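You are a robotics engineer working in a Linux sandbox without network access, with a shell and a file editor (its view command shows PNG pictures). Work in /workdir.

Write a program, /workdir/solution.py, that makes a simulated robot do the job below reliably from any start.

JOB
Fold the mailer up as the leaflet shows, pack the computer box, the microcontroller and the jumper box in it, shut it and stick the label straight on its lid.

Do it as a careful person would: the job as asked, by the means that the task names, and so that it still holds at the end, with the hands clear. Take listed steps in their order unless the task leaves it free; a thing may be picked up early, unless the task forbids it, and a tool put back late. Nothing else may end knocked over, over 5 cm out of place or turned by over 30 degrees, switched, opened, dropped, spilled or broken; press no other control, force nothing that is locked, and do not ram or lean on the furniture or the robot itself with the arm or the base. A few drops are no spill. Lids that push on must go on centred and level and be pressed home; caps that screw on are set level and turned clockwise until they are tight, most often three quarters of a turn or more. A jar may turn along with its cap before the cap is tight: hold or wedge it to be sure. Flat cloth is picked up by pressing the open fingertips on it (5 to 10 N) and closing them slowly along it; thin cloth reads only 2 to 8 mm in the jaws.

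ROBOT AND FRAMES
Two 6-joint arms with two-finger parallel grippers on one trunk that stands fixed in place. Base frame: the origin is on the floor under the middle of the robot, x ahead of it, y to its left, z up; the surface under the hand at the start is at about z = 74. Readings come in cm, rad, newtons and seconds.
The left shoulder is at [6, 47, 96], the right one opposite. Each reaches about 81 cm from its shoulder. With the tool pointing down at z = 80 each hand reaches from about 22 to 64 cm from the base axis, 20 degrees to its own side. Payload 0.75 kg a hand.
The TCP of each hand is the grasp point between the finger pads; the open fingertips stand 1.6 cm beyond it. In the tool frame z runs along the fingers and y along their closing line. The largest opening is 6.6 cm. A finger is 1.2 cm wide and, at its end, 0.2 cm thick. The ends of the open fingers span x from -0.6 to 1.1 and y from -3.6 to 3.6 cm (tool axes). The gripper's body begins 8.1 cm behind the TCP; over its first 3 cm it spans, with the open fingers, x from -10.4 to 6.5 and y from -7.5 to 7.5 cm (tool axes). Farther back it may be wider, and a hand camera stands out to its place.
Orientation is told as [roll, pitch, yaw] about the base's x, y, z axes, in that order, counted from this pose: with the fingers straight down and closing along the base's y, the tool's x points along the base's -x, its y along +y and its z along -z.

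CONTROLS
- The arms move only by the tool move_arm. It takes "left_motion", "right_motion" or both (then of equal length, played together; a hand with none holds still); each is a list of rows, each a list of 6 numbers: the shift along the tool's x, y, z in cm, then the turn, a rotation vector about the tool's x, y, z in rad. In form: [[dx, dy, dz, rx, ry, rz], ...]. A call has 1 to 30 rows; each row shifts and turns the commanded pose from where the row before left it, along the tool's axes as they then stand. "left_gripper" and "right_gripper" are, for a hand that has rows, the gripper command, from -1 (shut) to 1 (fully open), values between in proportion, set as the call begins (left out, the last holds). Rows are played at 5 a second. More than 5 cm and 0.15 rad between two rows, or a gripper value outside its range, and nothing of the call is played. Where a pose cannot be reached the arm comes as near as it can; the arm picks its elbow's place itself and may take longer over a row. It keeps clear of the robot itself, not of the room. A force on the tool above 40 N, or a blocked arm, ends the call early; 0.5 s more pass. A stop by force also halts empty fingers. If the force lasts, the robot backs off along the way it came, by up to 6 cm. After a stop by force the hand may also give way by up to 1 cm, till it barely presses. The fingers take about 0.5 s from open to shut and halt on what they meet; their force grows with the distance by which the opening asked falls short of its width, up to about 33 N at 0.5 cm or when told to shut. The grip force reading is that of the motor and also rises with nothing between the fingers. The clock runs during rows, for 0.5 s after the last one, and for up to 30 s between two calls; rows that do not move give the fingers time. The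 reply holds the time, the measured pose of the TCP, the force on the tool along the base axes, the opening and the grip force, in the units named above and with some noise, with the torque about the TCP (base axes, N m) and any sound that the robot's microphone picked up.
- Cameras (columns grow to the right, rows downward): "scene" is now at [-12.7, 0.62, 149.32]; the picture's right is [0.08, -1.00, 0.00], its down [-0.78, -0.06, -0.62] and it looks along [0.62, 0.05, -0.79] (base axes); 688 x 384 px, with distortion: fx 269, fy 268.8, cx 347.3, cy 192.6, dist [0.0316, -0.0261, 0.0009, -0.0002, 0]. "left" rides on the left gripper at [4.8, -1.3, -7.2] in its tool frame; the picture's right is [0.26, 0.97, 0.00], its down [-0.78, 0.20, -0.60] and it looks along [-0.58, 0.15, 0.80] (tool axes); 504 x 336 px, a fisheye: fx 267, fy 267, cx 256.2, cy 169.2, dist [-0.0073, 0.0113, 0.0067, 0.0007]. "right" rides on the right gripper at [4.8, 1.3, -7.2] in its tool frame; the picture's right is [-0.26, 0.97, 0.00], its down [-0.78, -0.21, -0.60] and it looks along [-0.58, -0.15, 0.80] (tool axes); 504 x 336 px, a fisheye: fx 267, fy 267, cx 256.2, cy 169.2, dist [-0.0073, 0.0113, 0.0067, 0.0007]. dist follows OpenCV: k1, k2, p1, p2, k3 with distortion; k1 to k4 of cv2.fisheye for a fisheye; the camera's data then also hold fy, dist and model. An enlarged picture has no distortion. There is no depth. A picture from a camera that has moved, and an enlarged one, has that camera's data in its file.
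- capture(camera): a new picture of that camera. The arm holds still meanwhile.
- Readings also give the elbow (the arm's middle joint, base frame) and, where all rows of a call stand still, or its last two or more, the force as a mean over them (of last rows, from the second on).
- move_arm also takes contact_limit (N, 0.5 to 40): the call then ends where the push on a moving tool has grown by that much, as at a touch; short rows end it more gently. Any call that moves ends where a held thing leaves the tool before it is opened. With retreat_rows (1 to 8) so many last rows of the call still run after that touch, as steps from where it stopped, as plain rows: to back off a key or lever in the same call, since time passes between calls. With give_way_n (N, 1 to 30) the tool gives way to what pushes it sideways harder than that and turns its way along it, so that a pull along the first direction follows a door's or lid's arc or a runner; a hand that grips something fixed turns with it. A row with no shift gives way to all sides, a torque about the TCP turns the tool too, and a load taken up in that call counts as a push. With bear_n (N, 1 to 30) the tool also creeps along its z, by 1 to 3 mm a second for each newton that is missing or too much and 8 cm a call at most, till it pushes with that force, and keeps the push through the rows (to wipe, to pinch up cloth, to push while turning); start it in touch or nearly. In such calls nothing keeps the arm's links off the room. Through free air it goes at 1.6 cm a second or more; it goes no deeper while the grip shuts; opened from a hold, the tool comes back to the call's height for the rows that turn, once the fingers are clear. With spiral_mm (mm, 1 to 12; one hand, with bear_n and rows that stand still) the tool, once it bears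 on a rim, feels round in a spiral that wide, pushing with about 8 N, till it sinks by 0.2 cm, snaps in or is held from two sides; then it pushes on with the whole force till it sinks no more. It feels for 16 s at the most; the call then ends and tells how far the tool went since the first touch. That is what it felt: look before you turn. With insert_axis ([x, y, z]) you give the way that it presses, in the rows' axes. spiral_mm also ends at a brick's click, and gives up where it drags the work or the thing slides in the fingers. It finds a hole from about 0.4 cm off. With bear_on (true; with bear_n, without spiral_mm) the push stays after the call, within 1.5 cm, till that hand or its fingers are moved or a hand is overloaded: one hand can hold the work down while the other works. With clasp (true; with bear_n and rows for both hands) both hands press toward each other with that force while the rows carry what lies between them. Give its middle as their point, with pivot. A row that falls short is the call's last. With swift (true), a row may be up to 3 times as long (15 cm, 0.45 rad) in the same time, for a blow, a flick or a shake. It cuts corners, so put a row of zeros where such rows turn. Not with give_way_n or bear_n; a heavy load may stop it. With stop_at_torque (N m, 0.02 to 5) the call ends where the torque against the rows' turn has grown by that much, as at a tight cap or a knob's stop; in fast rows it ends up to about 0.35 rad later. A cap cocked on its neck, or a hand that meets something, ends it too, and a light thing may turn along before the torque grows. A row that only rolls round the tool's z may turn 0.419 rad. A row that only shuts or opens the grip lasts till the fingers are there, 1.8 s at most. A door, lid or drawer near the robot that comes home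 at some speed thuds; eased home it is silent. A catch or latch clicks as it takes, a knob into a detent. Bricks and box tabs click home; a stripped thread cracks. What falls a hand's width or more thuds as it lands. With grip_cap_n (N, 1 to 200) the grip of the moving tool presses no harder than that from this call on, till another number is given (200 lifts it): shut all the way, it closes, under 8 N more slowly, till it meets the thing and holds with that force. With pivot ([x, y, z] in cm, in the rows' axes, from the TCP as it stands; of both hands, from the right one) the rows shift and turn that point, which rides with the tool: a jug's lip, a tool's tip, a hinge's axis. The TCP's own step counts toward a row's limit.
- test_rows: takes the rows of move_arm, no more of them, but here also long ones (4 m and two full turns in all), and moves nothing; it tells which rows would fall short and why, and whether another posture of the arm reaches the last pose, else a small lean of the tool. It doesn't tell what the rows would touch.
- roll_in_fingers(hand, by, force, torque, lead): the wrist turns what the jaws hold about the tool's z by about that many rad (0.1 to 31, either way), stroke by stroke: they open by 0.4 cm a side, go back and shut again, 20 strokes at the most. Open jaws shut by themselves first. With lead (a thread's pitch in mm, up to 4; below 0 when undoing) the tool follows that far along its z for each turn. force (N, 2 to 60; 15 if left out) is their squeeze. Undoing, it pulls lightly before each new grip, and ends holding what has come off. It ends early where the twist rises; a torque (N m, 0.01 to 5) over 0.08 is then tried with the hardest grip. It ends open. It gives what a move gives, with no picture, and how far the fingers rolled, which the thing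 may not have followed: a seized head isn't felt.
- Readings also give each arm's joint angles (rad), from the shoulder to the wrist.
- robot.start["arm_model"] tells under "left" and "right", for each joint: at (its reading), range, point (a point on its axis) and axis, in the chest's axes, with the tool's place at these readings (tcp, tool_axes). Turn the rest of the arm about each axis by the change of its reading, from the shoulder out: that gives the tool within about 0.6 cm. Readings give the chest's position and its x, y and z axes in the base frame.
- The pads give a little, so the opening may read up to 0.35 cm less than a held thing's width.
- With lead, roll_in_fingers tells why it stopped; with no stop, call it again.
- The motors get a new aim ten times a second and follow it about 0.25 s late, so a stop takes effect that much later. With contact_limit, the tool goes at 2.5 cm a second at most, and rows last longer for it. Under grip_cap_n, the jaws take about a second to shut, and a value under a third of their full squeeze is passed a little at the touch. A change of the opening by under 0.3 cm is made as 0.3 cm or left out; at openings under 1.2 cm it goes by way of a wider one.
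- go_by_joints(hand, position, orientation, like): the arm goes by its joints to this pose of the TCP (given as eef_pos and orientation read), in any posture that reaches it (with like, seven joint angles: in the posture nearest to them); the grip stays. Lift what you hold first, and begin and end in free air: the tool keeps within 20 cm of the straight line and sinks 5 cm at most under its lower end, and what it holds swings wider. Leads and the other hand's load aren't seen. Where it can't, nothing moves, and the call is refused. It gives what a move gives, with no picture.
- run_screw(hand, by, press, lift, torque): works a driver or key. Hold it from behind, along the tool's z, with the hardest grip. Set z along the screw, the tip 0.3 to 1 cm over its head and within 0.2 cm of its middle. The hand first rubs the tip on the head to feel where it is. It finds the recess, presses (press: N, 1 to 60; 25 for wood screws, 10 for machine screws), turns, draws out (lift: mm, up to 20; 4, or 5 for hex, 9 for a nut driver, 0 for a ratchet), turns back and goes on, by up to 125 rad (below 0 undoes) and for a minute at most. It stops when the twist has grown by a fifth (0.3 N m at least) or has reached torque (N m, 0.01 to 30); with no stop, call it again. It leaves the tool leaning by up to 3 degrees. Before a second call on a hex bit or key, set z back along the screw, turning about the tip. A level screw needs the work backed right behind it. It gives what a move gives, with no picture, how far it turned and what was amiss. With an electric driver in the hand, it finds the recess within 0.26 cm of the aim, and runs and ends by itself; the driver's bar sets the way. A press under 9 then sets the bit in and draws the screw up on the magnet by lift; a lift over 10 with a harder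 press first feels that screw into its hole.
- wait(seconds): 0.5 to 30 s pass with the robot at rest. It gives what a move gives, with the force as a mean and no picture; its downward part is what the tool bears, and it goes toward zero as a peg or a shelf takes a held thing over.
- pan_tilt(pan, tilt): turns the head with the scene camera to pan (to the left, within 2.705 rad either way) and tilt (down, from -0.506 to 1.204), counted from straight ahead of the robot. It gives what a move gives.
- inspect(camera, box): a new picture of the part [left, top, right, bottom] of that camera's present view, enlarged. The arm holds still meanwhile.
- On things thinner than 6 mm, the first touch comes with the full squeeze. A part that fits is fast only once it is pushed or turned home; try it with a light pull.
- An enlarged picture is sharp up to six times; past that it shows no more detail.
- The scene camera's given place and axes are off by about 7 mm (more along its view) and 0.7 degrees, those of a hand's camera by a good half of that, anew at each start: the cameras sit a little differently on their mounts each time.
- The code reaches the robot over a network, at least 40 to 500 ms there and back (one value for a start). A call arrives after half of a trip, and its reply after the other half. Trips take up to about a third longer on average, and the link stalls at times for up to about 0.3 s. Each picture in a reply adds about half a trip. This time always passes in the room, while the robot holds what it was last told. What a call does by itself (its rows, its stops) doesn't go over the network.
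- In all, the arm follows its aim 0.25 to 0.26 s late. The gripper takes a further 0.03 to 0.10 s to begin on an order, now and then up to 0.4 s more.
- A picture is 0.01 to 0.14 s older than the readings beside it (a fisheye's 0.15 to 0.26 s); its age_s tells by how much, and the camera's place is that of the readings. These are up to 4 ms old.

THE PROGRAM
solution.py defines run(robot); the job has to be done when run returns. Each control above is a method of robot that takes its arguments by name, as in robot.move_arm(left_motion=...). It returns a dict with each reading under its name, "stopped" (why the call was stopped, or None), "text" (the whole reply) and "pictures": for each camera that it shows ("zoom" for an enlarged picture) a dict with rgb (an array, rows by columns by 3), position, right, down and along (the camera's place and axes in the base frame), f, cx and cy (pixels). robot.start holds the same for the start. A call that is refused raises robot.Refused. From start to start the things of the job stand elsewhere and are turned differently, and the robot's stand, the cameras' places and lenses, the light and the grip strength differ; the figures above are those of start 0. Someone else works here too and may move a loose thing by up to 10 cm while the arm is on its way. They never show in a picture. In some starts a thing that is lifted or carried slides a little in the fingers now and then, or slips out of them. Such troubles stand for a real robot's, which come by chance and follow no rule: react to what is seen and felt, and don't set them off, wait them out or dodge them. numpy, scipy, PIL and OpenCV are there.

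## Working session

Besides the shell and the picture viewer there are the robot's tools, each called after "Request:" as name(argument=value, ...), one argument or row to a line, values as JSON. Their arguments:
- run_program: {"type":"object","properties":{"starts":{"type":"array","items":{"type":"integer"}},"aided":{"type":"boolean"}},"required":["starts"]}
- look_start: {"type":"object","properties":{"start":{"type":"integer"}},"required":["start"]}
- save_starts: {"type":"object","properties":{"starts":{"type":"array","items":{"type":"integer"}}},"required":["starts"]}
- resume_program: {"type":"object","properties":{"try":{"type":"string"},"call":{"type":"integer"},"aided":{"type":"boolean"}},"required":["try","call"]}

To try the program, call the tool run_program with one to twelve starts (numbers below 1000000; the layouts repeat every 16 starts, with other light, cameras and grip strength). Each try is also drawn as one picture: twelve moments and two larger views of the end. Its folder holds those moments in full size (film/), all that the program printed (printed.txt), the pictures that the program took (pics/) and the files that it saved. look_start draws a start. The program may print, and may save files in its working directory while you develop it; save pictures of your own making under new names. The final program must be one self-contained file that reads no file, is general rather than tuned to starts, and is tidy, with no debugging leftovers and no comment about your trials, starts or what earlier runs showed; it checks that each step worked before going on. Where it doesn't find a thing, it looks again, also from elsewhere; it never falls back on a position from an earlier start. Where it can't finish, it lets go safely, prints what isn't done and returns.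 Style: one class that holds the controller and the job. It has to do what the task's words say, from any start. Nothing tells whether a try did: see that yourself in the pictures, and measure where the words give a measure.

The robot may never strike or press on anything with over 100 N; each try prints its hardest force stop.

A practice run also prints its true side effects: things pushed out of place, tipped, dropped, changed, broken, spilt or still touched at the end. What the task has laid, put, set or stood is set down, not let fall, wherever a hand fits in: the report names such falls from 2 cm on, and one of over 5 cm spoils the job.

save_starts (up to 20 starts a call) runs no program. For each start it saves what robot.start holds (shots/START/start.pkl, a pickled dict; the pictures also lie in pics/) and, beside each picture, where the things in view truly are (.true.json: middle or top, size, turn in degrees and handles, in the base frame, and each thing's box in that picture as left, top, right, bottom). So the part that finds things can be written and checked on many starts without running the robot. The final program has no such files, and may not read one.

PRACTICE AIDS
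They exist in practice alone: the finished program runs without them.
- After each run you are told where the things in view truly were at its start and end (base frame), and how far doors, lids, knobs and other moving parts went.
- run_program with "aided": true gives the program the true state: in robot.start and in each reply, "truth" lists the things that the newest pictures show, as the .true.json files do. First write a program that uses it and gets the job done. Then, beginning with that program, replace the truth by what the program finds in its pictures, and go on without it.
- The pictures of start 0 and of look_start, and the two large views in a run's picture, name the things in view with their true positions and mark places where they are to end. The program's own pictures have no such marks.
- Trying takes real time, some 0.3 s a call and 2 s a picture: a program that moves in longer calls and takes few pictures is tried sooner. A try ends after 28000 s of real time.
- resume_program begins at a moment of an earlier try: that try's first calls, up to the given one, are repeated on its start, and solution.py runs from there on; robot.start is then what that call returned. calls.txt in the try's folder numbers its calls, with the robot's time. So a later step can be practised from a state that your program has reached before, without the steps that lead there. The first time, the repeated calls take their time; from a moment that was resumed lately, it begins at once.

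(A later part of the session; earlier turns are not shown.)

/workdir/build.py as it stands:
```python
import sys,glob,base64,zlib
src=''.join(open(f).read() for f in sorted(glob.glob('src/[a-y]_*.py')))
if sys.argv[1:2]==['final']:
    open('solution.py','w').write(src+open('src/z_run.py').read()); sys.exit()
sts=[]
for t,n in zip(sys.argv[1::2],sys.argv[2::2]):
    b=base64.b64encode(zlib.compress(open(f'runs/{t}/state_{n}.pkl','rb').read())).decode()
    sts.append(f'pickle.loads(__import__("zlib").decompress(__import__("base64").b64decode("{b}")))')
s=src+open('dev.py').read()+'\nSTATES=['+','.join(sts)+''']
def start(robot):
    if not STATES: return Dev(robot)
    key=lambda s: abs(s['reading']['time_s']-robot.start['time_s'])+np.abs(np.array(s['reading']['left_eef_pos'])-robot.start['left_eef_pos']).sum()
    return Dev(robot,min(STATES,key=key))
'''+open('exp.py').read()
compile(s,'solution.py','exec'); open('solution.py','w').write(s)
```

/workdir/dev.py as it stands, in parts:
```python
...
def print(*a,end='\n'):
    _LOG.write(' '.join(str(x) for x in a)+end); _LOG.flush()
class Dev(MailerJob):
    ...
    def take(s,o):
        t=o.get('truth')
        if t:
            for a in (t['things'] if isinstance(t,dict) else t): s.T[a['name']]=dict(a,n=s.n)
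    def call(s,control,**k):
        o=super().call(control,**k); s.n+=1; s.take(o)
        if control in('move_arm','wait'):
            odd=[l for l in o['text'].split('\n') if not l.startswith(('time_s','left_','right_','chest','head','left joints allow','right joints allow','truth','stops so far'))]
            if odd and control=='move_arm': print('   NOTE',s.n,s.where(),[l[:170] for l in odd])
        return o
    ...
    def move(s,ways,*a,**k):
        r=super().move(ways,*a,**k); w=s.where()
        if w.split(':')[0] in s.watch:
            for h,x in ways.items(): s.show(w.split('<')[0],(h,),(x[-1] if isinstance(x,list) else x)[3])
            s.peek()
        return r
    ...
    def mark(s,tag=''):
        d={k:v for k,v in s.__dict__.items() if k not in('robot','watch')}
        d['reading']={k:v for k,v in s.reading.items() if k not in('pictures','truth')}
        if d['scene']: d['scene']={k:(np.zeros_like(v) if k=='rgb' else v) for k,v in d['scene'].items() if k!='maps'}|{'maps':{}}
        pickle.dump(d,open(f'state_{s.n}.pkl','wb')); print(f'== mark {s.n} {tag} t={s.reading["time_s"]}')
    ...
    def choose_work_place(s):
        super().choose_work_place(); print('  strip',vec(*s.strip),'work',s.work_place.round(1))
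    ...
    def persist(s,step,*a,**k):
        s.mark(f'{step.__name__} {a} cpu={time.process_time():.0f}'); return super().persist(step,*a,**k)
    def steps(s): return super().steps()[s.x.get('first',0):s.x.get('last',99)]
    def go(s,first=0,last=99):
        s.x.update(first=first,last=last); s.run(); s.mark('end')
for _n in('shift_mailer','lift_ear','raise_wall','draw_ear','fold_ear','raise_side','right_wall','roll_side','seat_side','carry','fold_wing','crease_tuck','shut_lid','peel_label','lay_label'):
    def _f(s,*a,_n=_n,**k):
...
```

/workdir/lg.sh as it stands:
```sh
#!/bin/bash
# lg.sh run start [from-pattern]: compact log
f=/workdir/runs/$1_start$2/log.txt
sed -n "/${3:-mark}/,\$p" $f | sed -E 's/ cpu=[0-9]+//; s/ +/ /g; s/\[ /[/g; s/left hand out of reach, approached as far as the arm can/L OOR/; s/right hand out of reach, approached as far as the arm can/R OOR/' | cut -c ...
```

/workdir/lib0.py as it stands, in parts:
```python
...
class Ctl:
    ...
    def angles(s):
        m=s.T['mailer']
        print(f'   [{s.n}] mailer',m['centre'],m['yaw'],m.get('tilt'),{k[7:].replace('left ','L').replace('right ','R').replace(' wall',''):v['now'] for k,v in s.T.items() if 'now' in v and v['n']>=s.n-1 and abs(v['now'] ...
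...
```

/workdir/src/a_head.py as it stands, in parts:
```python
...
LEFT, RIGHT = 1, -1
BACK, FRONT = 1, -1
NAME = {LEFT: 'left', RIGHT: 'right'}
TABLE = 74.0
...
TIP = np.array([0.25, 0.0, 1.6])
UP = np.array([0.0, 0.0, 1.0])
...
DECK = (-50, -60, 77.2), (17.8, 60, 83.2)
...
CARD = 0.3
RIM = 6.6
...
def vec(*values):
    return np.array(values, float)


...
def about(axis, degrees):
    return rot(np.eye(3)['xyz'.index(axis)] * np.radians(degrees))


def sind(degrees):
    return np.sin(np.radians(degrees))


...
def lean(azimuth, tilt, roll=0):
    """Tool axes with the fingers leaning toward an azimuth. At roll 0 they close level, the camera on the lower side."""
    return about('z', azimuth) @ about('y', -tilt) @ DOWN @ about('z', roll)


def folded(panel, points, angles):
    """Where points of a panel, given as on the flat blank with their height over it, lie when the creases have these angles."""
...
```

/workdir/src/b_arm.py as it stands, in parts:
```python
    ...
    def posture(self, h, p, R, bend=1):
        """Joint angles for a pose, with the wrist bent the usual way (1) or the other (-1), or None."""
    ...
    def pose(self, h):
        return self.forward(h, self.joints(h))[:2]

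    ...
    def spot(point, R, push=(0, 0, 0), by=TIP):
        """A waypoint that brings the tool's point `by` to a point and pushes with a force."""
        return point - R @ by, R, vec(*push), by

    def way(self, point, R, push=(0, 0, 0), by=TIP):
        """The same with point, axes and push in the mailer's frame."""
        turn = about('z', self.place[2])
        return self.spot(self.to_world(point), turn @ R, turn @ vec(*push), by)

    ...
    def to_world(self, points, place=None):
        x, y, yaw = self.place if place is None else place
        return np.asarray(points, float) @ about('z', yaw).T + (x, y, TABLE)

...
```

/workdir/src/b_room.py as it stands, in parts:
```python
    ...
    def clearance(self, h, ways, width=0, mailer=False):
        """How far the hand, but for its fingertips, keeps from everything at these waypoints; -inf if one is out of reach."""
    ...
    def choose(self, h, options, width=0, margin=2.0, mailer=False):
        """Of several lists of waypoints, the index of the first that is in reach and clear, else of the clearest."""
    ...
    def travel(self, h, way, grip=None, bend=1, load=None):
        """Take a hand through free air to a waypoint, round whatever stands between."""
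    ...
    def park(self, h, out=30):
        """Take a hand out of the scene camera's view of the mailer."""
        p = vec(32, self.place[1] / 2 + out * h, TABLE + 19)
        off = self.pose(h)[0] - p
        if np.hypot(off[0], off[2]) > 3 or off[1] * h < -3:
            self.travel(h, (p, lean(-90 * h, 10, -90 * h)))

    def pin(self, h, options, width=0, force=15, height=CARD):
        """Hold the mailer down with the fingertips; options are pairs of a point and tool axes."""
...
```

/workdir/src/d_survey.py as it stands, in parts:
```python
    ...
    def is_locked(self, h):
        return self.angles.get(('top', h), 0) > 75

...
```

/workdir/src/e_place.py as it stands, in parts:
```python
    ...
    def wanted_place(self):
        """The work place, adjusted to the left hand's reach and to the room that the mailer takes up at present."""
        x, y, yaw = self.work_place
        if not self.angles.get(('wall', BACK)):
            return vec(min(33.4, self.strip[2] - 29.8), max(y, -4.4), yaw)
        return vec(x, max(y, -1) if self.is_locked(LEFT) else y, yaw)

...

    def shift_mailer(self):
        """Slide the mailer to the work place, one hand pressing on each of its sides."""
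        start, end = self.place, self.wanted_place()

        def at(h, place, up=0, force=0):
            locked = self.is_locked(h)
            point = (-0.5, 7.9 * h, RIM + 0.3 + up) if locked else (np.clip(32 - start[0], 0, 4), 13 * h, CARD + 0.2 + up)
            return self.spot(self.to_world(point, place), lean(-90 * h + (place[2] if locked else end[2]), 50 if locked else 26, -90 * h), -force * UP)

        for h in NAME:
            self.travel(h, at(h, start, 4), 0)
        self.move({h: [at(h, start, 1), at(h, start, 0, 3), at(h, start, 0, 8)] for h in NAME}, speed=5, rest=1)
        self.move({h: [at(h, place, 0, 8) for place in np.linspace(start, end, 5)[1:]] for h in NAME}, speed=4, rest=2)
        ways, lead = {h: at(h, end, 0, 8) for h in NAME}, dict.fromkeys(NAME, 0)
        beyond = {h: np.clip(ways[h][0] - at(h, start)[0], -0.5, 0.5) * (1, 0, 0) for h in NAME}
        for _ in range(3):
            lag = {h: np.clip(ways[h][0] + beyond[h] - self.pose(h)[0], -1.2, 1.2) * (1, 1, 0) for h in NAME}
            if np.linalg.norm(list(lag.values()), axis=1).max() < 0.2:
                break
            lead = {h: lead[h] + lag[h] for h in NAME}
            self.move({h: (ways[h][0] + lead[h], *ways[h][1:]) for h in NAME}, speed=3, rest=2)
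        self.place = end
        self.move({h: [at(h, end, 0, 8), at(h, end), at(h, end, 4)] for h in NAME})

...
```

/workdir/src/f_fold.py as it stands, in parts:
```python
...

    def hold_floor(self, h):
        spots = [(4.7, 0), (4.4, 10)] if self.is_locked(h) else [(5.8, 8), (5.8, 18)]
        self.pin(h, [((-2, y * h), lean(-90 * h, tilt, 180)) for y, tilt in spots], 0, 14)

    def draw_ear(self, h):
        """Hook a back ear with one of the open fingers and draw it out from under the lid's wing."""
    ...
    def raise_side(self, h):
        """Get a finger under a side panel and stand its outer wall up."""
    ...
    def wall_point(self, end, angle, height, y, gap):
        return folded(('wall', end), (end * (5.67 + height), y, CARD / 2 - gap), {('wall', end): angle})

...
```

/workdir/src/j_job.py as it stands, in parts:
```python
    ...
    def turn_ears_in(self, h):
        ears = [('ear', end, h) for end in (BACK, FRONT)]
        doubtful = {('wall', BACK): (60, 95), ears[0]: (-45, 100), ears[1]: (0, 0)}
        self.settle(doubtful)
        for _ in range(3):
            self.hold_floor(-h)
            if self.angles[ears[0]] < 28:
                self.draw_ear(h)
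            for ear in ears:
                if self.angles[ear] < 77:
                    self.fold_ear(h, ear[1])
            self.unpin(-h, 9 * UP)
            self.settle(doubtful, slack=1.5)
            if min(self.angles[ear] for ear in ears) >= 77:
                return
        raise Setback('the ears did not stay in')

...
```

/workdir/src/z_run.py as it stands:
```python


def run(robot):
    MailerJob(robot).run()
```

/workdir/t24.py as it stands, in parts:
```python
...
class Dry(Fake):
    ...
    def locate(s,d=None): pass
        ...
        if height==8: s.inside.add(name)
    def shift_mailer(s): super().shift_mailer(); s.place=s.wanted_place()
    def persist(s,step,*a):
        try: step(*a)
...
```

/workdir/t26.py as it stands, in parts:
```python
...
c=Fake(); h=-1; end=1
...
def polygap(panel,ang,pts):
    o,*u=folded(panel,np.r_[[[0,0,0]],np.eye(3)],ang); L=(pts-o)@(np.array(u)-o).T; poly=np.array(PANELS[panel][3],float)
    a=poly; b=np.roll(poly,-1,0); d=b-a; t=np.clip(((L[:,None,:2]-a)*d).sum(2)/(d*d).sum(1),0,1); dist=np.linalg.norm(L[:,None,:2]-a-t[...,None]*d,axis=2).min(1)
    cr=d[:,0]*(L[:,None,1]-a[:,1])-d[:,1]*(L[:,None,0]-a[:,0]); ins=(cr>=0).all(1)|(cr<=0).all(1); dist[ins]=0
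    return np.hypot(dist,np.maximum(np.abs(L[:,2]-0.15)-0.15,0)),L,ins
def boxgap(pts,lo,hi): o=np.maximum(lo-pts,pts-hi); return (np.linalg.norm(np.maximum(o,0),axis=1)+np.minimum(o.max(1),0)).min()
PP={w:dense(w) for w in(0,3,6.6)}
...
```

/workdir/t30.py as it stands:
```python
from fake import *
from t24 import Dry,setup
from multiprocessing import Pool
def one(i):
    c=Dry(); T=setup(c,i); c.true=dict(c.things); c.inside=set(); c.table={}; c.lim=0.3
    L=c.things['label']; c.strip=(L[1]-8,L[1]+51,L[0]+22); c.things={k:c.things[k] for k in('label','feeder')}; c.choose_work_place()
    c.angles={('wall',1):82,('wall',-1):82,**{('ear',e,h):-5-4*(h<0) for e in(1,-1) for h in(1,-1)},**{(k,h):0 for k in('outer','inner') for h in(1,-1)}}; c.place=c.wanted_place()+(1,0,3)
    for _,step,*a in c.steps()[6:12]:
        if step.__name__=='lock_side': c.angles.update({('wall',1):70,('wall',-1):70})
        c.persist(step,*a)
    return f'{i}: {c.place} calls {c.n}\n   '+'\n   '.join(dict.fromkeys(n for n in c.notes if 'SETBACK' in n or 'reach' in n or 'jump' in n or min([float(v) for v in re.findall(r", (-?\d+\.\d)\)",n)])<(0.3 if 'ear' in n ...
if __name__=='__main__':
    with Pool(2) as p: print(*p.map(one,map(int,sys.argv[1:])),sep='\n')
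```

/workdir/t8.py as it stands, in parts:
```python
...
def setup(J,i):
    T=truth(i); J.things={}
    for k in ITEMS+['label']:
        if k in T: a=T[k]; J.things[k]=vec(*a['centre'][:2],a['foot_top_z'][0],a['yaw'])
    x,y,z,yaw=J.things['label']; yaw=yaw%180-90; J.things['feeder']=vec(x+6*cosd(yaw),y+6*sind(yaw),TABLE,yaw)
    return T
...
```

```bash
cd /workdir && export OMP_NUM_THREADS=1 && cat > t33.py <<'E'
from t26 import *
P0=PP[0]
def seq(h,tilt,swing,roll):
    R=lean((swing-90)*h,tilt,roll*h); out=[]; e=-9 if h<0 else 0
    for a,g,z in [(e,-2.5,9),(e,0.6,6.7),(e,1.3,4.2),(10,.3,4.2),(35,.3,4.2),(60,.3,4.2),(80,.3,4.2)]:
        out.append((folded(('ear',1,h),(5.67+z,12.2*h,-g),{('wall',1):86,('ear',1,h):a}),R,a))
    return out
def geo(h,par):
    g=dict(wing=9,lid=9,front=9,ear0=9,ear90=9)
    for tip,R,a in seq(h,*par):
        pts=(P0-TIP)@R.T+tip
        d,L,ins=polygap(('wing',h),{('wall',1):86},pts); g['wing']=min(g['wing'],d.min()-(np.clip(0.3-L[ins,2],0,9).max() if ins.any() else 0))
        g['lid']=min(g['lid'],boxgap(pts,vec(5.67,-8.5,0),vec(7,8.5,23)))
        g['front']=min(g['front'],boxgap(pts,vec(-6.2,-8.5,0),vec(-5.5,8.5,6.4)))
        for e in(0,90): g[f'ear{e}']=min(g[f'ear{e}'],polygap(('ear',-1,h),{('wall',-1):84,('ear',-1,h):e},pts)[0].min())
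    return g
def arm(h,par,y,dy):
    g=dict(q4=9,lim=9,feed=9,deck=9)
    for place in((33.4,y,-6),(34.3,y+1,-3),(32.8,y-1,-9)):
      c.place=vec(*place); prev=None
      for tip,R,a in seq(h,*par):
        p,Rw,_,_=c.way(tip,R); q=c.posture(h,p,Rw)
        if q is None or prev is not None and np.abs(q-prev).max()>0.9: return dict(q4=0,lim=0,feed=0,deck=0)
        prev=q; g['q4']=min(g['q4'],abs(q[4])); g['lim']=min(g['lim'],np.min(np.abs(c.chain[h]['range']-q[:,None])))
        W=P0@Rw.T+p; g['deck']=min(g['deck'],boxgap(W,vec(*DECK[0]),vec(*DECK[1])))
        if h<0 and place[0]==33.4: W=W-(0,y-dy,TABLE); g['feed']=min(g['feed'],boxgap(W,vec(41,-6,0),vec(53,6,7.5)),boxgap(W,vec(38.8,-4.4,7.4),vec(43,4.4,7.6)))
    return g
C=[(t,s,r) for t in(35,42,50,58) for s in(25,40,55,70) for r in(-30,0,30)]
def row(h,x):
    g=geo(h,x)
    if g['wing']<-0.3 or min(g['front'],g['ear90'],g['lid'])<0.8: return None
    A=[arm(h,x,y,dy) for y,dy in((-5 if h>0 else -1,26),(3,26),(8,26),(12.5,23.7))]
    return f"{h} {x} "+' '.join(f'{k} {v:.1f}' for k,v in g.items())+' | q4 '+' '.join(f"{a['q4']:.2f}" for a in A)+' | lim '+' '.join(f"{a['lim']:.1f}" for a in A)+f" feed {A[-1]['feed']:.1f} deck {min(a['deck'] for a in A):.1f}" if max(a['q4'] for a in A)>0.22 else None
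if __name__=='__main__':
    with Pool(2) as p: print(*[r for r in p.starmap(row,[(h,x) for h in(-1,1) for x in C]) if r],sep='\n')
E
time python3 t33.py
```

```text
-1 (42, 55, 0) wing -0.3 lid 1.2 front 3.0 ear0 2.3 ear90 1.6 | q4 0.21 0.25 0.29 0.36 | lim 0.6 0.7 0.6 0.5 feed 2.7 deck 3.8
-1 (50, 25, -30) wing 0.1 lid 3.0 front 5.1 ear0 3.3 ear90 2.4 | q4 0.40 0.33 0.00 0.00 | lim 0.1 0.0 0.0 0.0 feed 0.0 deck 0.0
-1 (50, 55, -30) wing -0.1 lid 2.9 front 2.6 ear0 1.6 ear90 1.1 | q4 0.00 0.00 0.37 0.38 | lim 0.0 0.0 0.1 0.3 feed 2.0 deck 0.0
-1 (50, 55, 0) wing 0.0 lid 2.6 front 2.7 ear0 1.5 ear90 1.6 | q4 0.39 0.37 0.37 0.39 | lim 0.3 0.4 0.6 0.5 feed 2.5 deck 3.4
-1 (50, 55, 30) wing 0.3 lid 2.4 front 3.2 ear0 1.3 ear90 1.8 | q4 0.39 0.38 0.37 0.39 | lim 0.5 0.6 0.6 0.5 feed 1.8 deck 2.3
-1 (50, 70, 30) wing 0.0 lid 1.4 front 1.3 ear0 0.2 ear90 0.9 | q4 0.54 0.56 0.58 0.63 | lim 0.7 0.6 0.5 0.4 feed 3.4 deck 2.7
-1 (58, 25, -30) wing 0.8 lid 3.1 front 5.2 ear0 2.7 ear90 2.4 | q4 0.61 0.54 0.00 0.00 | lim 0.1 0.0 0.0 0.0 feed 0.0 deck 0.0
-1 (58, 25, 30) wing 1.2 lid 3.2 front 5.0 ear0 3.0 ear90 2.3 | q4 0.61 0.54 0.00 0.00 | lim 0.1 0.0 0.0 0.0 feed 0.0 deck 0.0
-1 (58, 40, 0) wing 0.6 lid 3.1 front 4.4 ear0 1.8 ear90 2.2 | q4 0.00 0.00 0.00 0.37 | lim 0.0 0.0 0.0 0.2 feed 0.0 deck 0.0
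-1 (58, 40, 30) wing 0.9 lid 3.2 front 3.9 ear0 1.8 ear90 1.9 | q4 0.00 0.00 0.00 0.37 | lim 0.0 0.0 0.0 0.3 feed 0.5 deck 0.0
-1 (58, 55, -30) wing 0.3 lid 3.2 front 2.0 ear0 0.6 ear90 1.0 | q4 0.61 0.00 0.00 0.00 | lim 0.1 0.0 0.0 0.0 feed 0.0 deck 0.0
-1 (58, 55, 0) wing 0.3 lid 3.2 front 2.8 ear0 0.6 ear90 1.6 | q4 0.61 0.58 0.53 0.50 | lim 0.1 0.2 0.4 0.5 feed 2.5 deck 2.5
-1 (58, 55, 30) wing 0.6 lid 3.0 front 2.8 ear0 0.0 ear90 1.5 | q4 0.61 0.58 0.53 0.51 | lim 0.4 0.5 0.5 0.5 feed 2.1 deck 1.9
1 (42, 25, -30) wing 0.0 lid 2.4 front 5.1 ear0 4.1 ear90 2.3 | q4 0.24 0.37 0.45 0.52 | lim 0.6 0.7 0.7 0.7 feed 9.0 deck 9.0
1 (42, 25, 0) wing 0.4 lid 2.2 front 5.8 ear0 4.3 ear90 2.7 | q4 0.24 0.37 0.44 0.51 | lim 0.6 0.7 0.6 0.5 feed 9.0 deck 9.0
1 (42, 25, 30) wing 0.6 lid 2.6 front 5.2 ear0 4.3 ear90 2.3 | q4 0.24 0.36 0.44 0.00 | lim 0.4 0.1 0.1 0.0 feed 0.0 deck 0.0
1 (42, 40, -30) wing 0.0 lid 3.1 front 4.0 ear0 3.1 ear90 1.8 | q4 0.00 0.18 0.27 0.36 | lim 0.0 0.3 0.5 0.7 feed 9.0 deck 0.0
1 (42, 40, 0) wing 0.4 lid 1.9 front 4.5 ear0 3.1 ear90 2.3 | q4 0.00 0.18 0.27 0.36 | lim 0.0 0.2 0.3 0.3 feed 9.0 deck 0.0
1 (42, 70, -30) wing -0.2 lid 1.0 front 2.3 ear0 1.7 ear90 1.2 | q4 0.31 0.24 0.00 0.00 | lim 0.5 0.1 0.0 0.0 feed 0.0 deck 0.0
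1 (42, 70, 0) wing 0.1 lid 1.2 front 1.8 ear0 1.5 ear90 0.8 | q4 0.32 0.25 0.22 0.20 | lim 0.6 0.7 0.4 0.1 feed 9.0 deck 7.0
1 (50, 25, -30) wing 0.5 lid 3.0 front 5.1 ear0 3.3 ear90 2.4 | q4 0.38 0.52 0.60 0.68 | lim 0.6 0.7 0.7 0.7 feed 9.0 deck 9.0
1 (50, 25, 0) wing 0.9 lid 3.1 front 5.8 ear0 3.7 ear90 2.7 | q4 0.38 0.52 0.60 0.68 | lim 0.4 0.3 0.3 0.3 feed 9.0 deck 8.7
1 (50, 40, -30) wing 0.4 lid 3.1 front 3.7 ear0 2.2 ear90 1.8 | q4 0.00 0.38 0.46 0.54 | lim 0.0 0.2 0.3 0.5 feed 9.0 deck 0.0
1 (50, 40, 0) wing 0.7 lid 3.1 front 4.5 ear0 2.4 ear90 2.2 | q4 0.00 0.38 0.46 0.54 | lim 0.0 0.0 0.1 0.1 feed 9.0 deck 0.0
1 (50, 55, 0) wing 0.5 lid 3.1 front 2.7 ear0 1.5 ear90 1.6 | q4 0.24 0.00 0.00 0.00 | lim 0.2 0.0 0.0 0.0 feed 0.0 deck 0.0
1 (50, 55, 30) wing 0.6 lid 3.0 front 3.2 ear0 1.3 ear90 1.8 | q4 0.24 0.00 0.00 0.00 | lim 0.3 0.0 0.0 0.0 feed 0.0 deck 0.0
1 (50, 70, -30) wing 0.2 lid 2.5 front 1.6 ear0 0.4 ear90 0.8 | q4 0.40 0.00 0.00 0.44 | lim 0.1 0.0 0.0 0.1 feed 9.0 deck 0.0
1 (50, 70, 30) wing 0.4 lid 2.0 front 1.3 ear0 0.2 ear90 1.0 | q4 0.40 0.41 0.43 0.44 | lim 0.6 0.6 0.4 0.1 feed 9.0 deck 5.3
1 (58, 25, -30) wing 1.0 lid 3.1 front 5.2 ear0 2.7 ear90 2.4 | q4 0.56 0.70 0.78 0.85 | lim 0.5 0.6 0.6 0.6 feed 9.0 deck 9.0
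1 (58, 25, 0) wing 1.1 lid 3.1 front 5.8 ear0 3.2 ear90 2.7 | q4 0.56 0.70 0.78 0.85 | lim 0.2 0.2 0.1 0.1 feed 9.0 deck 8.3
1 (58, 40, -30) wing 0.8 lid 3.1 front 3.6 ear0 1.5 ear90 1.8 | q4 0.00 0.61 0.69 0.76 | lim 0.0 0.1 0.3 0.4 feed 9.0 deck 0.0
1 (58, 40, 30) wing 1.1 lid 3.2 front 3.9 ear0 1.8 ear90 1.9 | q4 0.00 0.61 0.69 0.76 | lim 0.0 0.1 0.1 0.1 feed 9.0 deck 0.0
1 (58, 55, -30) wing 0.6 lid 3.2 front 2.0 ear0 0.6 ear90 1.0 | q4 0.46 0.00 0.00 0.00 | lim 0.1 0.0 0.0 0.0 feed 0.0 deck 0.0
1 (58, 55, 30) wing 0.9 lid 3.2 front 2.8 ear0 0.0 ear90 1.5 | q4 0.47 0.00 0.00 0.00 | lim 0.2 0.0 0.0 0.0 feed 0.0 deck 0.0
real	0m5.601s
user	0m6.946s
sys	0m0.227s
```

```bash
cd /workdir && cat > ed.py <<'E'
def sub(f,a,b):
    s=open(f).read(); assert s.count(a)==1,(f,a[:60],s.count(a)); open(f,'w').write(s.replace(a,b))
def between(f,a,b,new):
    s=open(f).read(); i=s.index(a); j=s.index(b,i) if b else len(s); open(f,'w').write(s[:i]+new+s[j:])
E
python3 - <<'E'
from ed import *
between('src/f_fold.py','    def draw_ear(','    def raise_side(','''    def draw_ear(self, h):
        """Reach over a back ear's upper edge and draw the ear out from under the lid's wing."""
        panel = 'ear', BACK, h
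        first, (azimuth, tilt, roll) = self.angles.get(panel, 0), (-65, 55, -25) if h == LEFT else (35, 50, -15)

        def at(angle, gap=0.3, height=4.2, force=0):
            point, deeper = (folded(panel, (5.67 + height, 12.2 * h, z), {**self.angles, panel: angle}) for z in (-gap, 1 - gap))
            return self.way(point, lean(azimuth, tilt - np.interp(angle, [40, 100], [0, 6]), roll), force * (deeper - point))

        self.travel(h, at(first, -2.5, 9), 0)
        self.move({h: [at(first, 0.6, 6.7), at(first, 1.3)]}, speed=5)
        self.move({h: [at(angle, 0.3, 4.2 + angle / 200, angle / 70) for angle in np.linspace(first, 102, 9)]}, speed=5, rest=8)
        self.move({h: [at(75, 0.5, 4.8), at(60, 0.8, 5), at(60, 0.8, 9)]})
        self.angles[panel] = 48

    def fold_ear(self, h, end):
        """Push an ear in, so far that it springs back to square."""
        panel, by = ('ear', end, h), vec(-0.15 if end == BACK else 0.9, 0, 1.6)
        first = min(self.angles.get(panel, 0) - 5, 45)

        def at(angle, force=1, reach=3.7, gap=0.2):
            early = np.interp(angle, [0, 80] if end == FRONT else [45, 110], [1, 0])

            def point(gap, angle):
                return folded(panel, (end * (7.8 + 1.7 * early), (8.5 + reach) * h, -gap), {**self.angles, panel: angle})

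            lead = angle + np.interp(angle, [90, 140], [0, 25])
            push = force * np.interp(angle, [0, 60, 125, 146], [0, 1.2, 2, 4.5]) * (point(0, lead) - point(1, lead))
            if end == FRONT:
                return self.way(point(gap + 0.8 * early, angle), lean(-90 * h, 50 - 42 * early, -90 * h), push, by)
            return self.way(point(gap, angle), lean(-90 * h, np.interp(angle, [100, 135], [44, 49]), -90 * h), push, by)

        entry = at(first, 0, 3.7, 2.0 if end == FRONT else 1.3)
        self.travel(h, (entry[0] + (4 * UP if end == FRONT else -4.5 * entry[1][:, 2]), entry[1]), 0)
        self.move({h: entry})
        self.move({h: [at(angle) for angle in np.linspace(first, 146, 11)]}, speed=6, rest=1)
        self.call('wait', seconds=10)
        self.move({h: [at(angle, 0) for angle in (120, 95, 80)] + [at(80, 0, 4.5, 3)]}, speed=10)
        self.angles[panel] = 90

''')
E
OMP_NUM_THREADS=1 python3 t30.py 0 1 5 14 8 10 | cut -c1-170
```

```text
0: [33.4 -0.5 -6. ] calls 163
   fold_ear:1143<turn_ears_in:1527 h-1 [] jump 0.35
   travel:511<right_wall:1178 h-1 [('deck', 0.1)]
1: [34.2 -1.  -6. ] calls 174
   
5: [33.4  7.3 -6. ] calls 164
   fold_ear:1143<turn_ears_in:1527 h-1 [] jump 0.36
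   travel:511<right_wall:1178 h-1 [('deck', 0.1)]
   roll_side:1204<lock_side:1555 h-1 [('label', 0.1)] jump 0.37
14: [33.4 12.5 -6. ] calls 164
   fold_ear:1143<turn_ears_in:1527 h-1 [] jump 0.36
   travel:511<right_wall:1178 h-1 [('deck', 0.1)]
   roll_side:1204<lock_side:1555 h-1 [] jump 0.41
8: [33.4 -1.6 -6. ] calls 163
   fold_ear:1143<turn_ears_in:1527 h-1 [] jump 0.35
   travel:511<right_wall:1178 h-1 [('deck', 0.1)]
10: [33.67  8.3  -6.  ] calls 164
   fold_ear:1143<turn_ears_in:1527 h-1 [] jump 0.35
   roll_side:1204<lock_side:1555 h-1 [] jump 0.37
```

```bash
cd /workdir && cat > exp.py <<'E'
@guarded
def run(c):
    c.angles['lid']=0
    c.go(6,12)
E
python3 build.py 074_start5 185 074_start0 161 074_start14 189 074_start1 197
```

```text
(no output)
```

Request:
resume_program(
  try="074_start5",
  call=185,
  aided=true,
)

```text
start 5: the program ran to its end; ended at 1309 s after 526 calls; force stops 0; side effects: none; picture: runs/075_start5/film.png
truly, at the start (base frame, cm): mailer middle [27.0, 8.5, 74.1], turned -99.0 degrees; computer box middle [45.9, 25.5, 74.8], turned -110.0 degrees; mailer inside top [27.4, 8.5, 74.3], turned -99.0 degrees; microcontroller middle [31.9, -17.9, 74.8], turned 122.0 degrees; jumper box middle [56.3, 22.4, 74.8], turned 139.0 degrees; label middle [41.7, -18.4, 81.6], turned -89.0 degrees; mailer right back ear middle [33.9, -3.7, 74.1], turned to 0.0 degrees (shut 90.0, open 0.0); mailer right lid wing middle [42.8, -4.0, 74.1], turned to 0.0 degrees (shut 90.0, open 0.0); mailer right wall top middle [24.7, -6.8, 74.1], turned to 0.0 degrees (shut 90.0, open 0.0); mailer right outer wall middle [25.2, -3.3, 74.1], turned to -0.0 degrees (shut 90.0, open 0.0); mailer right inner wall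 middle [24.2, -10.2, 74.1], turned to 0.0 degrees (shut 90.0, open 0.0); label feeder middle [47.8, -18.3, 77.7], turned -89.0 degrees; mailer back wall middle [35.8, 7.2, 74.1], turned to -0.0 degrees (shut 90.0, open 0.0); mailer left outer wall middle [28.9, 20.4, 74.1], turned to -0.0 degrees (shut 90.0, open 0.0); mailer left back ear middle [37.3, 18.1, 74.1], turned to 0.0 degrees (shut 90.0, open 0.0); mailer lid middle [44.3, 5.9, 74.1], turned to -0.0 degrees (shut 90.0, open 0.0)
truly, at the end (base frame, cm): mailer middle [33.9, 8.5, 74.1], turned -99.0 degrees; computer box middle [54.4, 25.8, 74.8], turned -96.0 degrees; mailer inside top [34.3, 8.5, 74.3], turned -99.0 degrees; microcontroller middle [30.6, -21.2, 74.8], turned 122.0 degrees; jumper box middle [59.7, 21.7, 74.8], turned 84.0 degrees; label middle [41.7, -18.4, 81.6], turned -89.0 degrees; red thumb nut middle [37.5, -37.8, 79.3], turned -90.0 degrees; white frame sheet middle [33.5, 42.0, 75.4], turned -92.0 degrees; mailer left inner wall middle [37.0, 27.2, 74.2], turned to 0.3 degrees (shut 90.0, open 0.0); mailer left front ear middle [29.8, 20.4, 77.1], turned to -0.5 degrees (shut 90.0, open 0.0); sheet rest middle [39.0, 42.0, 74.6], turned -90.0 degrees; mailer left wall top middle [36.4, 23.8, 74.2], turned to 0.8 degrees (shut 90.0, open 0.0); scorched cell middle [47.0, -30.1, 75.9], turned -90.0 degrees; brown spacer sheet middle [44.5, 42.0, 75.4], turned -91.0 degrees; battery case lid middle [37.5, -44.0, 79.7], turned -90.0 degrees; mailer left outer wall middle [35.9, 20.4, 74.2], turned to 0.0 degrees (shut 90.0, open 0.0)
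truly, parts that move: mailer right back ear turns from 90 (shut) to 0 (open) degrees: 0 at the start, -19 to 0.1 on the way, -7.2 at the end; mailer right lid wing turns from 90 (shut) to 0 (open) degrees: 0 at the start, -16.4 to 0.1 on the way, -14.2 at the end; mailer right wall top turns from 90 (shut) to 0 (open) degrees: 0 at the start, 0 to 1 on the way, 0.8 at the end; mailer right outer wall turns from 90 (shut) to 0 (open) degrees: -0 at the start, -0.5 to 1.1 on the way, 0 at the end; mailer right inner wall turns from 90 (shut) to 0 (open) degrees: 0 at the start, -0.1 to 0 on the way, -0.1 at the end; mailer back wall turns from 90 (shut) to 0 (open) degrees: -0 at the start, -0 to 108 on the way, 69.8 at the end; mailer left outer wall turns from 90 (shut) to 0 (open) degrees: -0 at the start, -1 to 2.7 on the way, 0 at the end; mailer left back ear turns from 90 (shut) to 0 (open) degrees: 0 at the start, -29.1 to 148.4 on the way, 87.7 at the end
```

```bash
cd /workdir && ./lg.sh 075 5 mark 190
```

```text
== mark 185 turn_ears_in (1,) t=327.3
 [186] locate [34.6 8.8 -2.5] err [0.2 0. -0.5] share 0.74 earFL:2/4
 [186-194] shift_mailer 
 [198] locate [34. 8.9 -3.7] err [0.2 -0. 0.3] share 0.74 earFL:2/4
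 [203-207] draw_ear 1 M [33.8, 9.0] -4.0 {'Rback ear': -8, 'back': 72, 'Lback ear': 56, 'front': 81, 'Rfront ear': -8}
 [208-214] fold_ear 1 1 M [33.8, 9.0] -4.0 {'Lback ear': 88}
 [215-220] fold_ear 1 -1 M [36.2, 7.7] -17.0 {'front': 87}
 [226] locate [36.5 7.6 -17.6] err [0.2 -0.1 -0.6] share 0.75 earFL:2/4
 [226-236] shift_mailer 
 [241] locate [35.6 8.1 -14.6] err [0.3 -0.1 -0.6] share 0.79 earFL:-4/-3
 [241-249] shift_mailer 
 [252] locate [35.2 8.3 -13. ] err [0.3 -0. 0. ] share 0.78 earFL:-4/-3
 [252-259] shift_mailer 
 [262] locate [34.8 8.5 -11.5] err [0.3 -0. -0.5] share 0.78 earFL:-4/-3
 [266-271] fold_ear 1 -1 M [36.3, 6.8] -26.0 {}
 [277] locate [36.6 6.7 -26.4] err [0.3 -0.1 -0.4] share 0.80 earFL:2/4 winR:0/-14
 [277-285] shift_mailer 
 [288] locate [36.1 8.4 -14.6] err [0.3 -0.1 -0.6] share 0.77 earFL:-4/-4
 [288-296] shift_mailer 
 [299] locate [34.5 8.7 -11.1] err [0.3 -0. -0.1] share 0.77 earFL:-6/-4
 [299-307] shift_mailer 
 [310] locate [34.5 8.8 -9.7] err [0.3 -0. 0.3] share 0.76 earFL:-6/-4
 [315-320] fold_ear 1 -1 M [36.3, 7.3] -22.0 {}
 [326] locate [36.5 7.2 -21.8] err [0.2 -0.1 0.2] share 0.73 earFL:2/4 winR:0/-14
 [326-333] shift_mailer 
 [336] locate [35.6 8. -16.3] err [0.3 -0.1 -0.3] share 0.77 earFL:-4/-4
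 [336-344] shift_mailer 
 [348] locate [35.2 8.4 -13.7] err [0.3 -0. 0.3] share 0.76 earFL:-4/-4
 [348-356] shift_mailer 
 [359] locate [34.8 8.4 -12.1] err [0.3 -0.1 -0.1] share 0.76 earFL:-4/-4
setback: the ears did not stay in
 at turn_ears_in:1532 < persist:1465
 setback M [34.5, 8.5] -12.0 {'Lfront ear': -4}
 [365] locate [34.8 8.4 -12.1] err [0.3 -0.1 -0.1] share 0.78 earFL:-4/-4
 [365-372] shift_mailer 
 [375] locate [34.6 8.6 -11.1] err [0.2 0. -0.1] share 0.77 earFL:-4/-4
 [375-381] shift_mailer 
 [384] locate [34.3 8.6 -9.9] err [0.3 -0.1 0.1] share 0.78 earFL:-6/-4
 [384-392] shift_mailer 
 [395] locate [34.2 8.6 -9.1] err [0.2 -0.1 -0.1] share 0.76 earFL:-4/-4
 [400-405] fold_ear 1 -1 M [36.0, 7.0] -22.0 {'Lfront ear': 4, 'front': 87}
 [411] locate [36.2 6.8 -21.8] err [0.2 -0.1 0.2] share 0.78 earFL:2/4 winR:0/-14
 [411-419] shift_mailer 
 [422] locate [35.4 8.3 -15. ] err [0.3 -0. -0. ] share 0.78 earFL:-4/-3
 [422-428] shift_mailer 
 [431] locate [35. 8.4 -13.3] err [0.2 -0.1 -0.3] share 0.78 earFL:-4/-3
 [431-437] shift_mailer 
 [440] locate [34.7 8.6 -12. ] err [0.2 -0.1 0. ] share 0.78 earFL:-4/-3
 [444-449] fold_ear 1 -1 M [36.3, 7.2] -25.0 {}
 [455] locate [36.6 7.1 -25.3] err [0.3 -0.1 -0.3] share 0.78 earFL:2/4 winR:0/-14
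 [455-463] shift_mailer 
 [466] locate [35.9 8.4 -16.5] err [0.2 -0.1 -0.5] share 0.78 earFL:-6/-4
 [466-474] shift_mailer 
 [477] locate [35.1 8.5 -13.5] err [0.2 -0.1 -0.5] share 0.76 earFL:-6/-4
 [477-483] shift_mailer 
 [486] locate [34.6 8.6 -11.6] err [0.2 -0. -0.6] share 0.75 earFL:-6/-4
 [490-495] fold_ear 1 -1 M [36.1, 7.1] -24.0 {}
 [501] locate [36.3 6.9 -23.9] err [0.3 -0.1 0.1] share 0.76 earFL:2/4 winR:0/-14
 [501-510] shift_mailer 
 [513] locate [35.6 8.6 -16. ] err [0.3 -0. 0. ] share 0.79 earFL:-4/-4
 [513-520] shift_mailer 
 [525] locate [35. 8.7 -13.4] err [0.2 -0. -0.4] share 0.76 earFL:-4/-4
 [525-533] shift_mailer 
 [536] locate [34.5 8.7 -11.2] err [0.3 -0.1 -0.2] share 0.78 earFL:-4/-4
setback: the ears did not stay in
 at turn_ears_in:1532 < persist:1465
 setback M [34.2, 8.8] -11.0 {'Lfront ear': -4}
 [542] locate [34.5 8.7 -11.2] err [0.3 -0.1 -0.2] share 0.78 earFL:-4/-4
 [542-550] shift_mailer 
 [553] locate [34.2 8.7 -10.2] err [0.2 -0.1 -0.2] share 0.76 earFL:-4/-4
 [553-561] shift_mailer 
 [564] locate [34.2 8.9 -9.3] err [0.3 -0.1 -0.3] share 0.76 earFL:-4/-4
 [564-572] shift_mailer 
 [576] locate [34. 9. -7.2] err [0.2 -0. -0.2] share 0.74 earFL:-4/-4
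 [581-586] fold_ear 1 -1 M [35.8, 7.4] -19.0 {'Lfront ear': 4, 'front': 87}
 [593] locate [36. 7.2 -19.2] err [0.2 -0.1 -0.2] share 0.78 earFL:2/4 winR:0/-14
 [593-602] shift_mailer 
 [605] locate [35.3 8.1 -15. ] err [0.3 -0.1 0. ] share 0.79 earFL:-2/-2
 [605-612] shift_mailer 
 [616] locate [34.9 8.4 -13.4] err [0.2 -0.1 -0.4] share 0.79 earFL:-2/-2
 [616-624] shift_mailer 
 [628] locate [34.6 8.6 -12. ] err [0.2 -0. -0. ] share 0.80 earFL:-2/-2
 [632-637] fold_ear 1 -1 M [36.3, 6.8] -28.0 {'back': 73}
 [643] locate [36.6 6.6 -28.4] err [0.2 -0.1 -0.4] share 0.77 earFL:2/4 winR:0/-14
 [643-651] shift_mailer 
 [654] locate [33.3 10.5 -24. ] err [0.3 -0. -0. ] share 0.78 earFL:-6/-4
 [654-661] shift_mailer 
 [665] locate [33.8 9.2 -9. ] err [0.3 -0. 0. ] share 0.78 earFL:-6/-4
 [670-675] fold_ear 1 -1 M [35.6, 7.6] -23.0 {'back': 69}
 [681] locate [35.8 7.4 -22.9] err [0.3 -0. 0.1] share 0.78 earFL:2/4 winR:0/-14
 [681-690] shift_mailer 
 [694] locate [35.5 8.4 -13.5] err [0.3 -0.1 -0.5] share 0.82 earFL:-2/0
 [694-703] shift_mailer 
 [706] locate [34.1 8.5 -9.6] err [0.2 0. -0.6] share 0.80 earFL:-2/0
setback: the ears did not stay in
 at turn_ears_in:1532 < persist:1465 < persist:1744 < run:1618
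 setback M [33.9, 8.5] -9.0 {'Lfront ear': 0}
Not done: folding the ears in on the left; raising the side on the left; locking the side on the left; folding the ears in on the right; raising the side on the right; locking the side on th
== mark 711 end t=1308.7
```

```bash
cd /workdir
python3 - <<'E'
from ed import *
between('src/e_place.py','    def shift_mailer(',None,'''    def slide_mailer(self):
        """Slide the mailer to the work place, one hand pressing on each of its sides; the one that goes farther presses harder."""
        start, end = self.place, self.wanted_place()

        def at(h, hold, place, up=0, force=0):
            point, tilt = hold
            return self.spot(self.to_world(point, place) + up * UP, lean(-90 * h + (place[2] + end[2]) / 2, tilt, -90 * h), -force * UP)

        holds, lengths = {}, {}
        for h in NAME:
            options = [((np.clip(32 - start[0] + y * h * sind(start[2]), -3, 4), y * h, CARD + 0.2), tilt) for y, tilt in ((19, 14), (11.5, 30))]
            options = [((-0.5, 7.9 * h, RIM + 0.3), 50)] if self.is_locked(h) else options
            holds[h] = options[self.choose(h, [[at(h, hold, place) for place in (start, end)] for hold in options], margin=0.8)]
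            lengths[h] = np.linalg.norm(at(h, holds[h], end)[0] - at(h, holds[h], start)[0])
            self.travel(h, at(h, holds[h], start, 4), 0)
        force = {h: 3 + 6 * lengths[h] / max(lengths.values()) for h in NAME}
        self.move({h: [at(h, holds[h], start, *step) for step in ((1, 0), (0, 3), (0, force[h]))] for h in NAME}, speed=5, rest=1)
        ways = {h: [at(h, holds[h], place, 0, force[h]) for place in np.linspace(start, end, 5)[1:]] for h in NAME}
        self.move(ways, speed=4, rest=2)
        lead = dict.fromkeys(NAME, 0)
        for _ in range(3):
            lag = {h: np.clip(ways[h][-1][0] - self.pose(h)[0], -1.2, 1.2) * (1, 1, 0) for h in NAME}
            if np.linalg.norm(list(lag.values()), axis=1).max() < 0.2:
                break
            lead = {h: lead[h] + lag[h] for h in NAME}
            self.move({h: (ways[h][-1][0] + lead[h], *ways[h][-1][1:]) for h in NAME}, speed=3, rest=2)
        self.move({h: [ways[h][-1], at(h, holds[h], end), at(h, holds[h], end, 4)] for h in NAME})
        self.place = end

    def tow_mailer(self):
        """Pinch the front wall from above and bring the mailer to the work place by it."""
        start, end, angle = self.place, self.wanted_place(), self.angles['wall', FRONT]

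        def at(h, place, up=0):
            R = about('z', place[2]) @ about('y', max(angle, 76) - 90) @ lean(-90 * h, 0, 180)
            return self.spot(self.to_world(self.wall_point(FRONT, angle, 3.7, 0, 0), place) - up * R[:, 2], R)

        h = max(NAME, key=lambda h: min(self.clearance(h, [at(h, start, 5), at(h, start), at(h, end)]), 1.5) + h * start[1] / 100)
        self.travel(h, at(h, start, 5), 2.8)
        self.move({h: at(h, start)}, speed=6)
        self.move({h: at(h, start)}, rest=4, grip={h: 0}, grip_cap_n=20)
        self.move({h: [at(h, place, 0.1) for place in np.linspace(start, end, 4)[1:]]}, speed=5, turn=0.3, rest=2)
        self.move({h: at(h, end)}, rest=2, grip={h: 2.8}, grip_cap_n=200)
        self.move({h: at(h, end, 5)})
        self.place = end

    def settle(self, doubtful=None, slack=1):
        """Take the hands away, look at the mailer and bring it back to the work place if it has strayed."""
        for attempt in range(4):
            for h in NAME:
                self.park(h)
            self.locate(doubtful)
            if attempt == 3 or (np.abs(self.place - self.wanted_place()) < (slack + attempt / 4) * vec(0.9, 1.3, 3)).all():
                return
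            if self.angles.get(('wall', FRONT), 0) > 55 and self.angles.get('lid', 0) < 30:
                self.tow_mailer()
            else:
                self.slide_mailer()
''')
between('src/f_fold.py','    def hold_floor(','    def draw_ear(','''    def hold_floor(self, h, brace=False):
        """Hold the mailer down by its floor. To brace, the hand also keeps both end walls from leaning inward."""
        x, width = (-1.3, 4.4) if brace else (-2, 0)
        spots = [(4.7, 0), (4.4, 10)] if self.is_locked(h) else [(5.8, 8), (5.8, 18)]
        self.pin(h, [((x, y * h), lean(-90 * h, tilt, 180)) for y, tilt in spots], width, 14)

''')
sub('src/j_job.py',"""            self.hold_floor(-h)
            if self.angles[ears[0]]""","""            self.hold_floor(-h, brace=not self.is_locked(-h))
            if self.angles[ears[0]]""")
sub('dev.py',"for _n in('shift_mailer',","for _n in('slide_mailer','tow_mailer',")
sub('dev.py',"return super().persist(step,*a,**k)","return super().persist(step,*a,tries=s.x.get('tries',3))")
sub('dev.py',"        o=super().call(control,**k); s.n+=1; s.take(o)\n","        if s.n>=s.x.get('limit',9999): s.mark('limit'); raise KeyboardInterrupt\n        o=super().call(control,**k); s.n+=1; s.take(o)\n")
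sub('dev.py',"""    def go(s,first=0,last=99):
        s.x.update(first=first,last=last); s.run(); s.mark('end')""","""    def go(s,first=0,last=99,calls=9999,tries=3):
        s.x.update(first=first,last=last,limit=s.n+calls,tries=tries)
        try: s.run(); s.mark('end')
        except KeyboardInterrupt: pass""")
sub('t24.py',"    def shift_mailer(s): super().shift_mailer(); s.place=s.wanted_place()\n","")
E
cat > t34.py <<'E'
from fake import *
from t24 import Dry,setup
from multiprocessing import Pool
def one(i):
    c=Dry(); T=setup(c,i); c.true=dict(c.things); c.inside=set(); c.table={}; c.lim=0.3; c.angles={}
    m=T['mailer']; c.place=vec(*m['centre'][:2],(m['yaw']+270)%360-180); p0=c.place.copy()
    L=c.things['label']; c.strip=(L[1]-8,L[1]+51,L[0]+22); c.things={k:c.things[k] for k in('label','feeder')}; c.choose_work_place()
    for h in NAME: c.park(h)
    c.notes=[]; c.persist(c.settle)
    for wall,off in((70,(-1,1,-12)),(88,(2,-2,12)),(80,(3,-3,-25))):
        c.angles={('wall',1):82,('wall',-1):wall}; c.place=c.wanted_place()+off; c.persist(c.settle)
    return f'{i}: {p0} {c.place} '+' | '.join(dict.fromkeys(c.notes))
if __name__=='__main__':
    with Pool(2) as p: print(*p.map(one,range(16)),sep='\n')
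E
OMP_NUM_THREADS=1 python3 t34.py | cut -c1-300
```

```text
0: [29.5 -3.5 -7. ] [33.4 -0.5 -6. ] 
1: [ 34.2  -3.4 -18. ] [34.2 -6.  -6. ] 
2: [32.1  2.5  8. ] [33.43  8.1  -6.  ] 
3: [34.5 -0.3 -4. ] [34.2  2.4 -6. ] 
4: [ 28.7   8.8 -12. ] [33.51  8.1  -6.  ] 
5: [27.   8.5 -9. ] [33.4  7.3 -6. ] 
6: [ 35.8   6.2 -12. ] [34.2  3.5 -6. ] 
7: [30.6  3.9 12. ] [33.4  9.  -6. ] 
8: [32.7 -8.4  8. ] [33.4 -1.6 -6. ] 
9: [32.7  7.8 -9. ] [34.2  7.6 -6. ] 
10: [ 27.    6.2 -20. ] [33.67  8.3  -6.  ] travel:511<slide_mailer:1013 h-1 [('deck', 0.2)] | slide_mailer:1015<settle:1056 h-1 [('deck', -1.2)] | slide_mailer:1017<settle:1056 h-1 [('deck', -0.4)]
11: [ 28.1  12.4 -15. ] [33.61  7.4  -6.  ] 
12: [ 30.  -12.3   2. ] [33.64 -6.   -6.  ] 
13: [ 34.6  10.3 -22. ] [34.2  8.8 -6. ] 
14: [29.9 13.1  4. ] [33.4 12.5 -6. ] 
15: [33.6 -1.4 11. ] [34.07  3.3  -6.  ] 
```

```bash
cd /workdir && python3 - <<'E'
from ed import *
sub('src/e_place.py',"[[at(h, hold, place) for place in (start, end)] for hold in options], margin=0.8","[[at(h, hold, start, -1.5), at(h, hold, end)] for hold in options], margin=0.8")
E
OMP_NUM_THREADS=1 python3 t34.py | cut -c1-300 | grep "(" ; cat > exp.py <<'E'
@guarded
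def run(c):
    c.angles['lid']=0
    c.go(6,12,calls=75,tries=1)
E
python3 build.py 074_start5 185 074_start0 161 074_start14 189 074_start1 197
```

```text
10: [ 27.    6.2 -20. ] [33.67  8.3  -6.  ] travel:511<slide_mailer:1013 h-1 [('deck', 0.2)] | slide_mailer:1015<settle:1056 h-1 [('deck', -1.2)] | slide_mailer:1017<settle:1056 h-1 [('deck', -0.4)]
```

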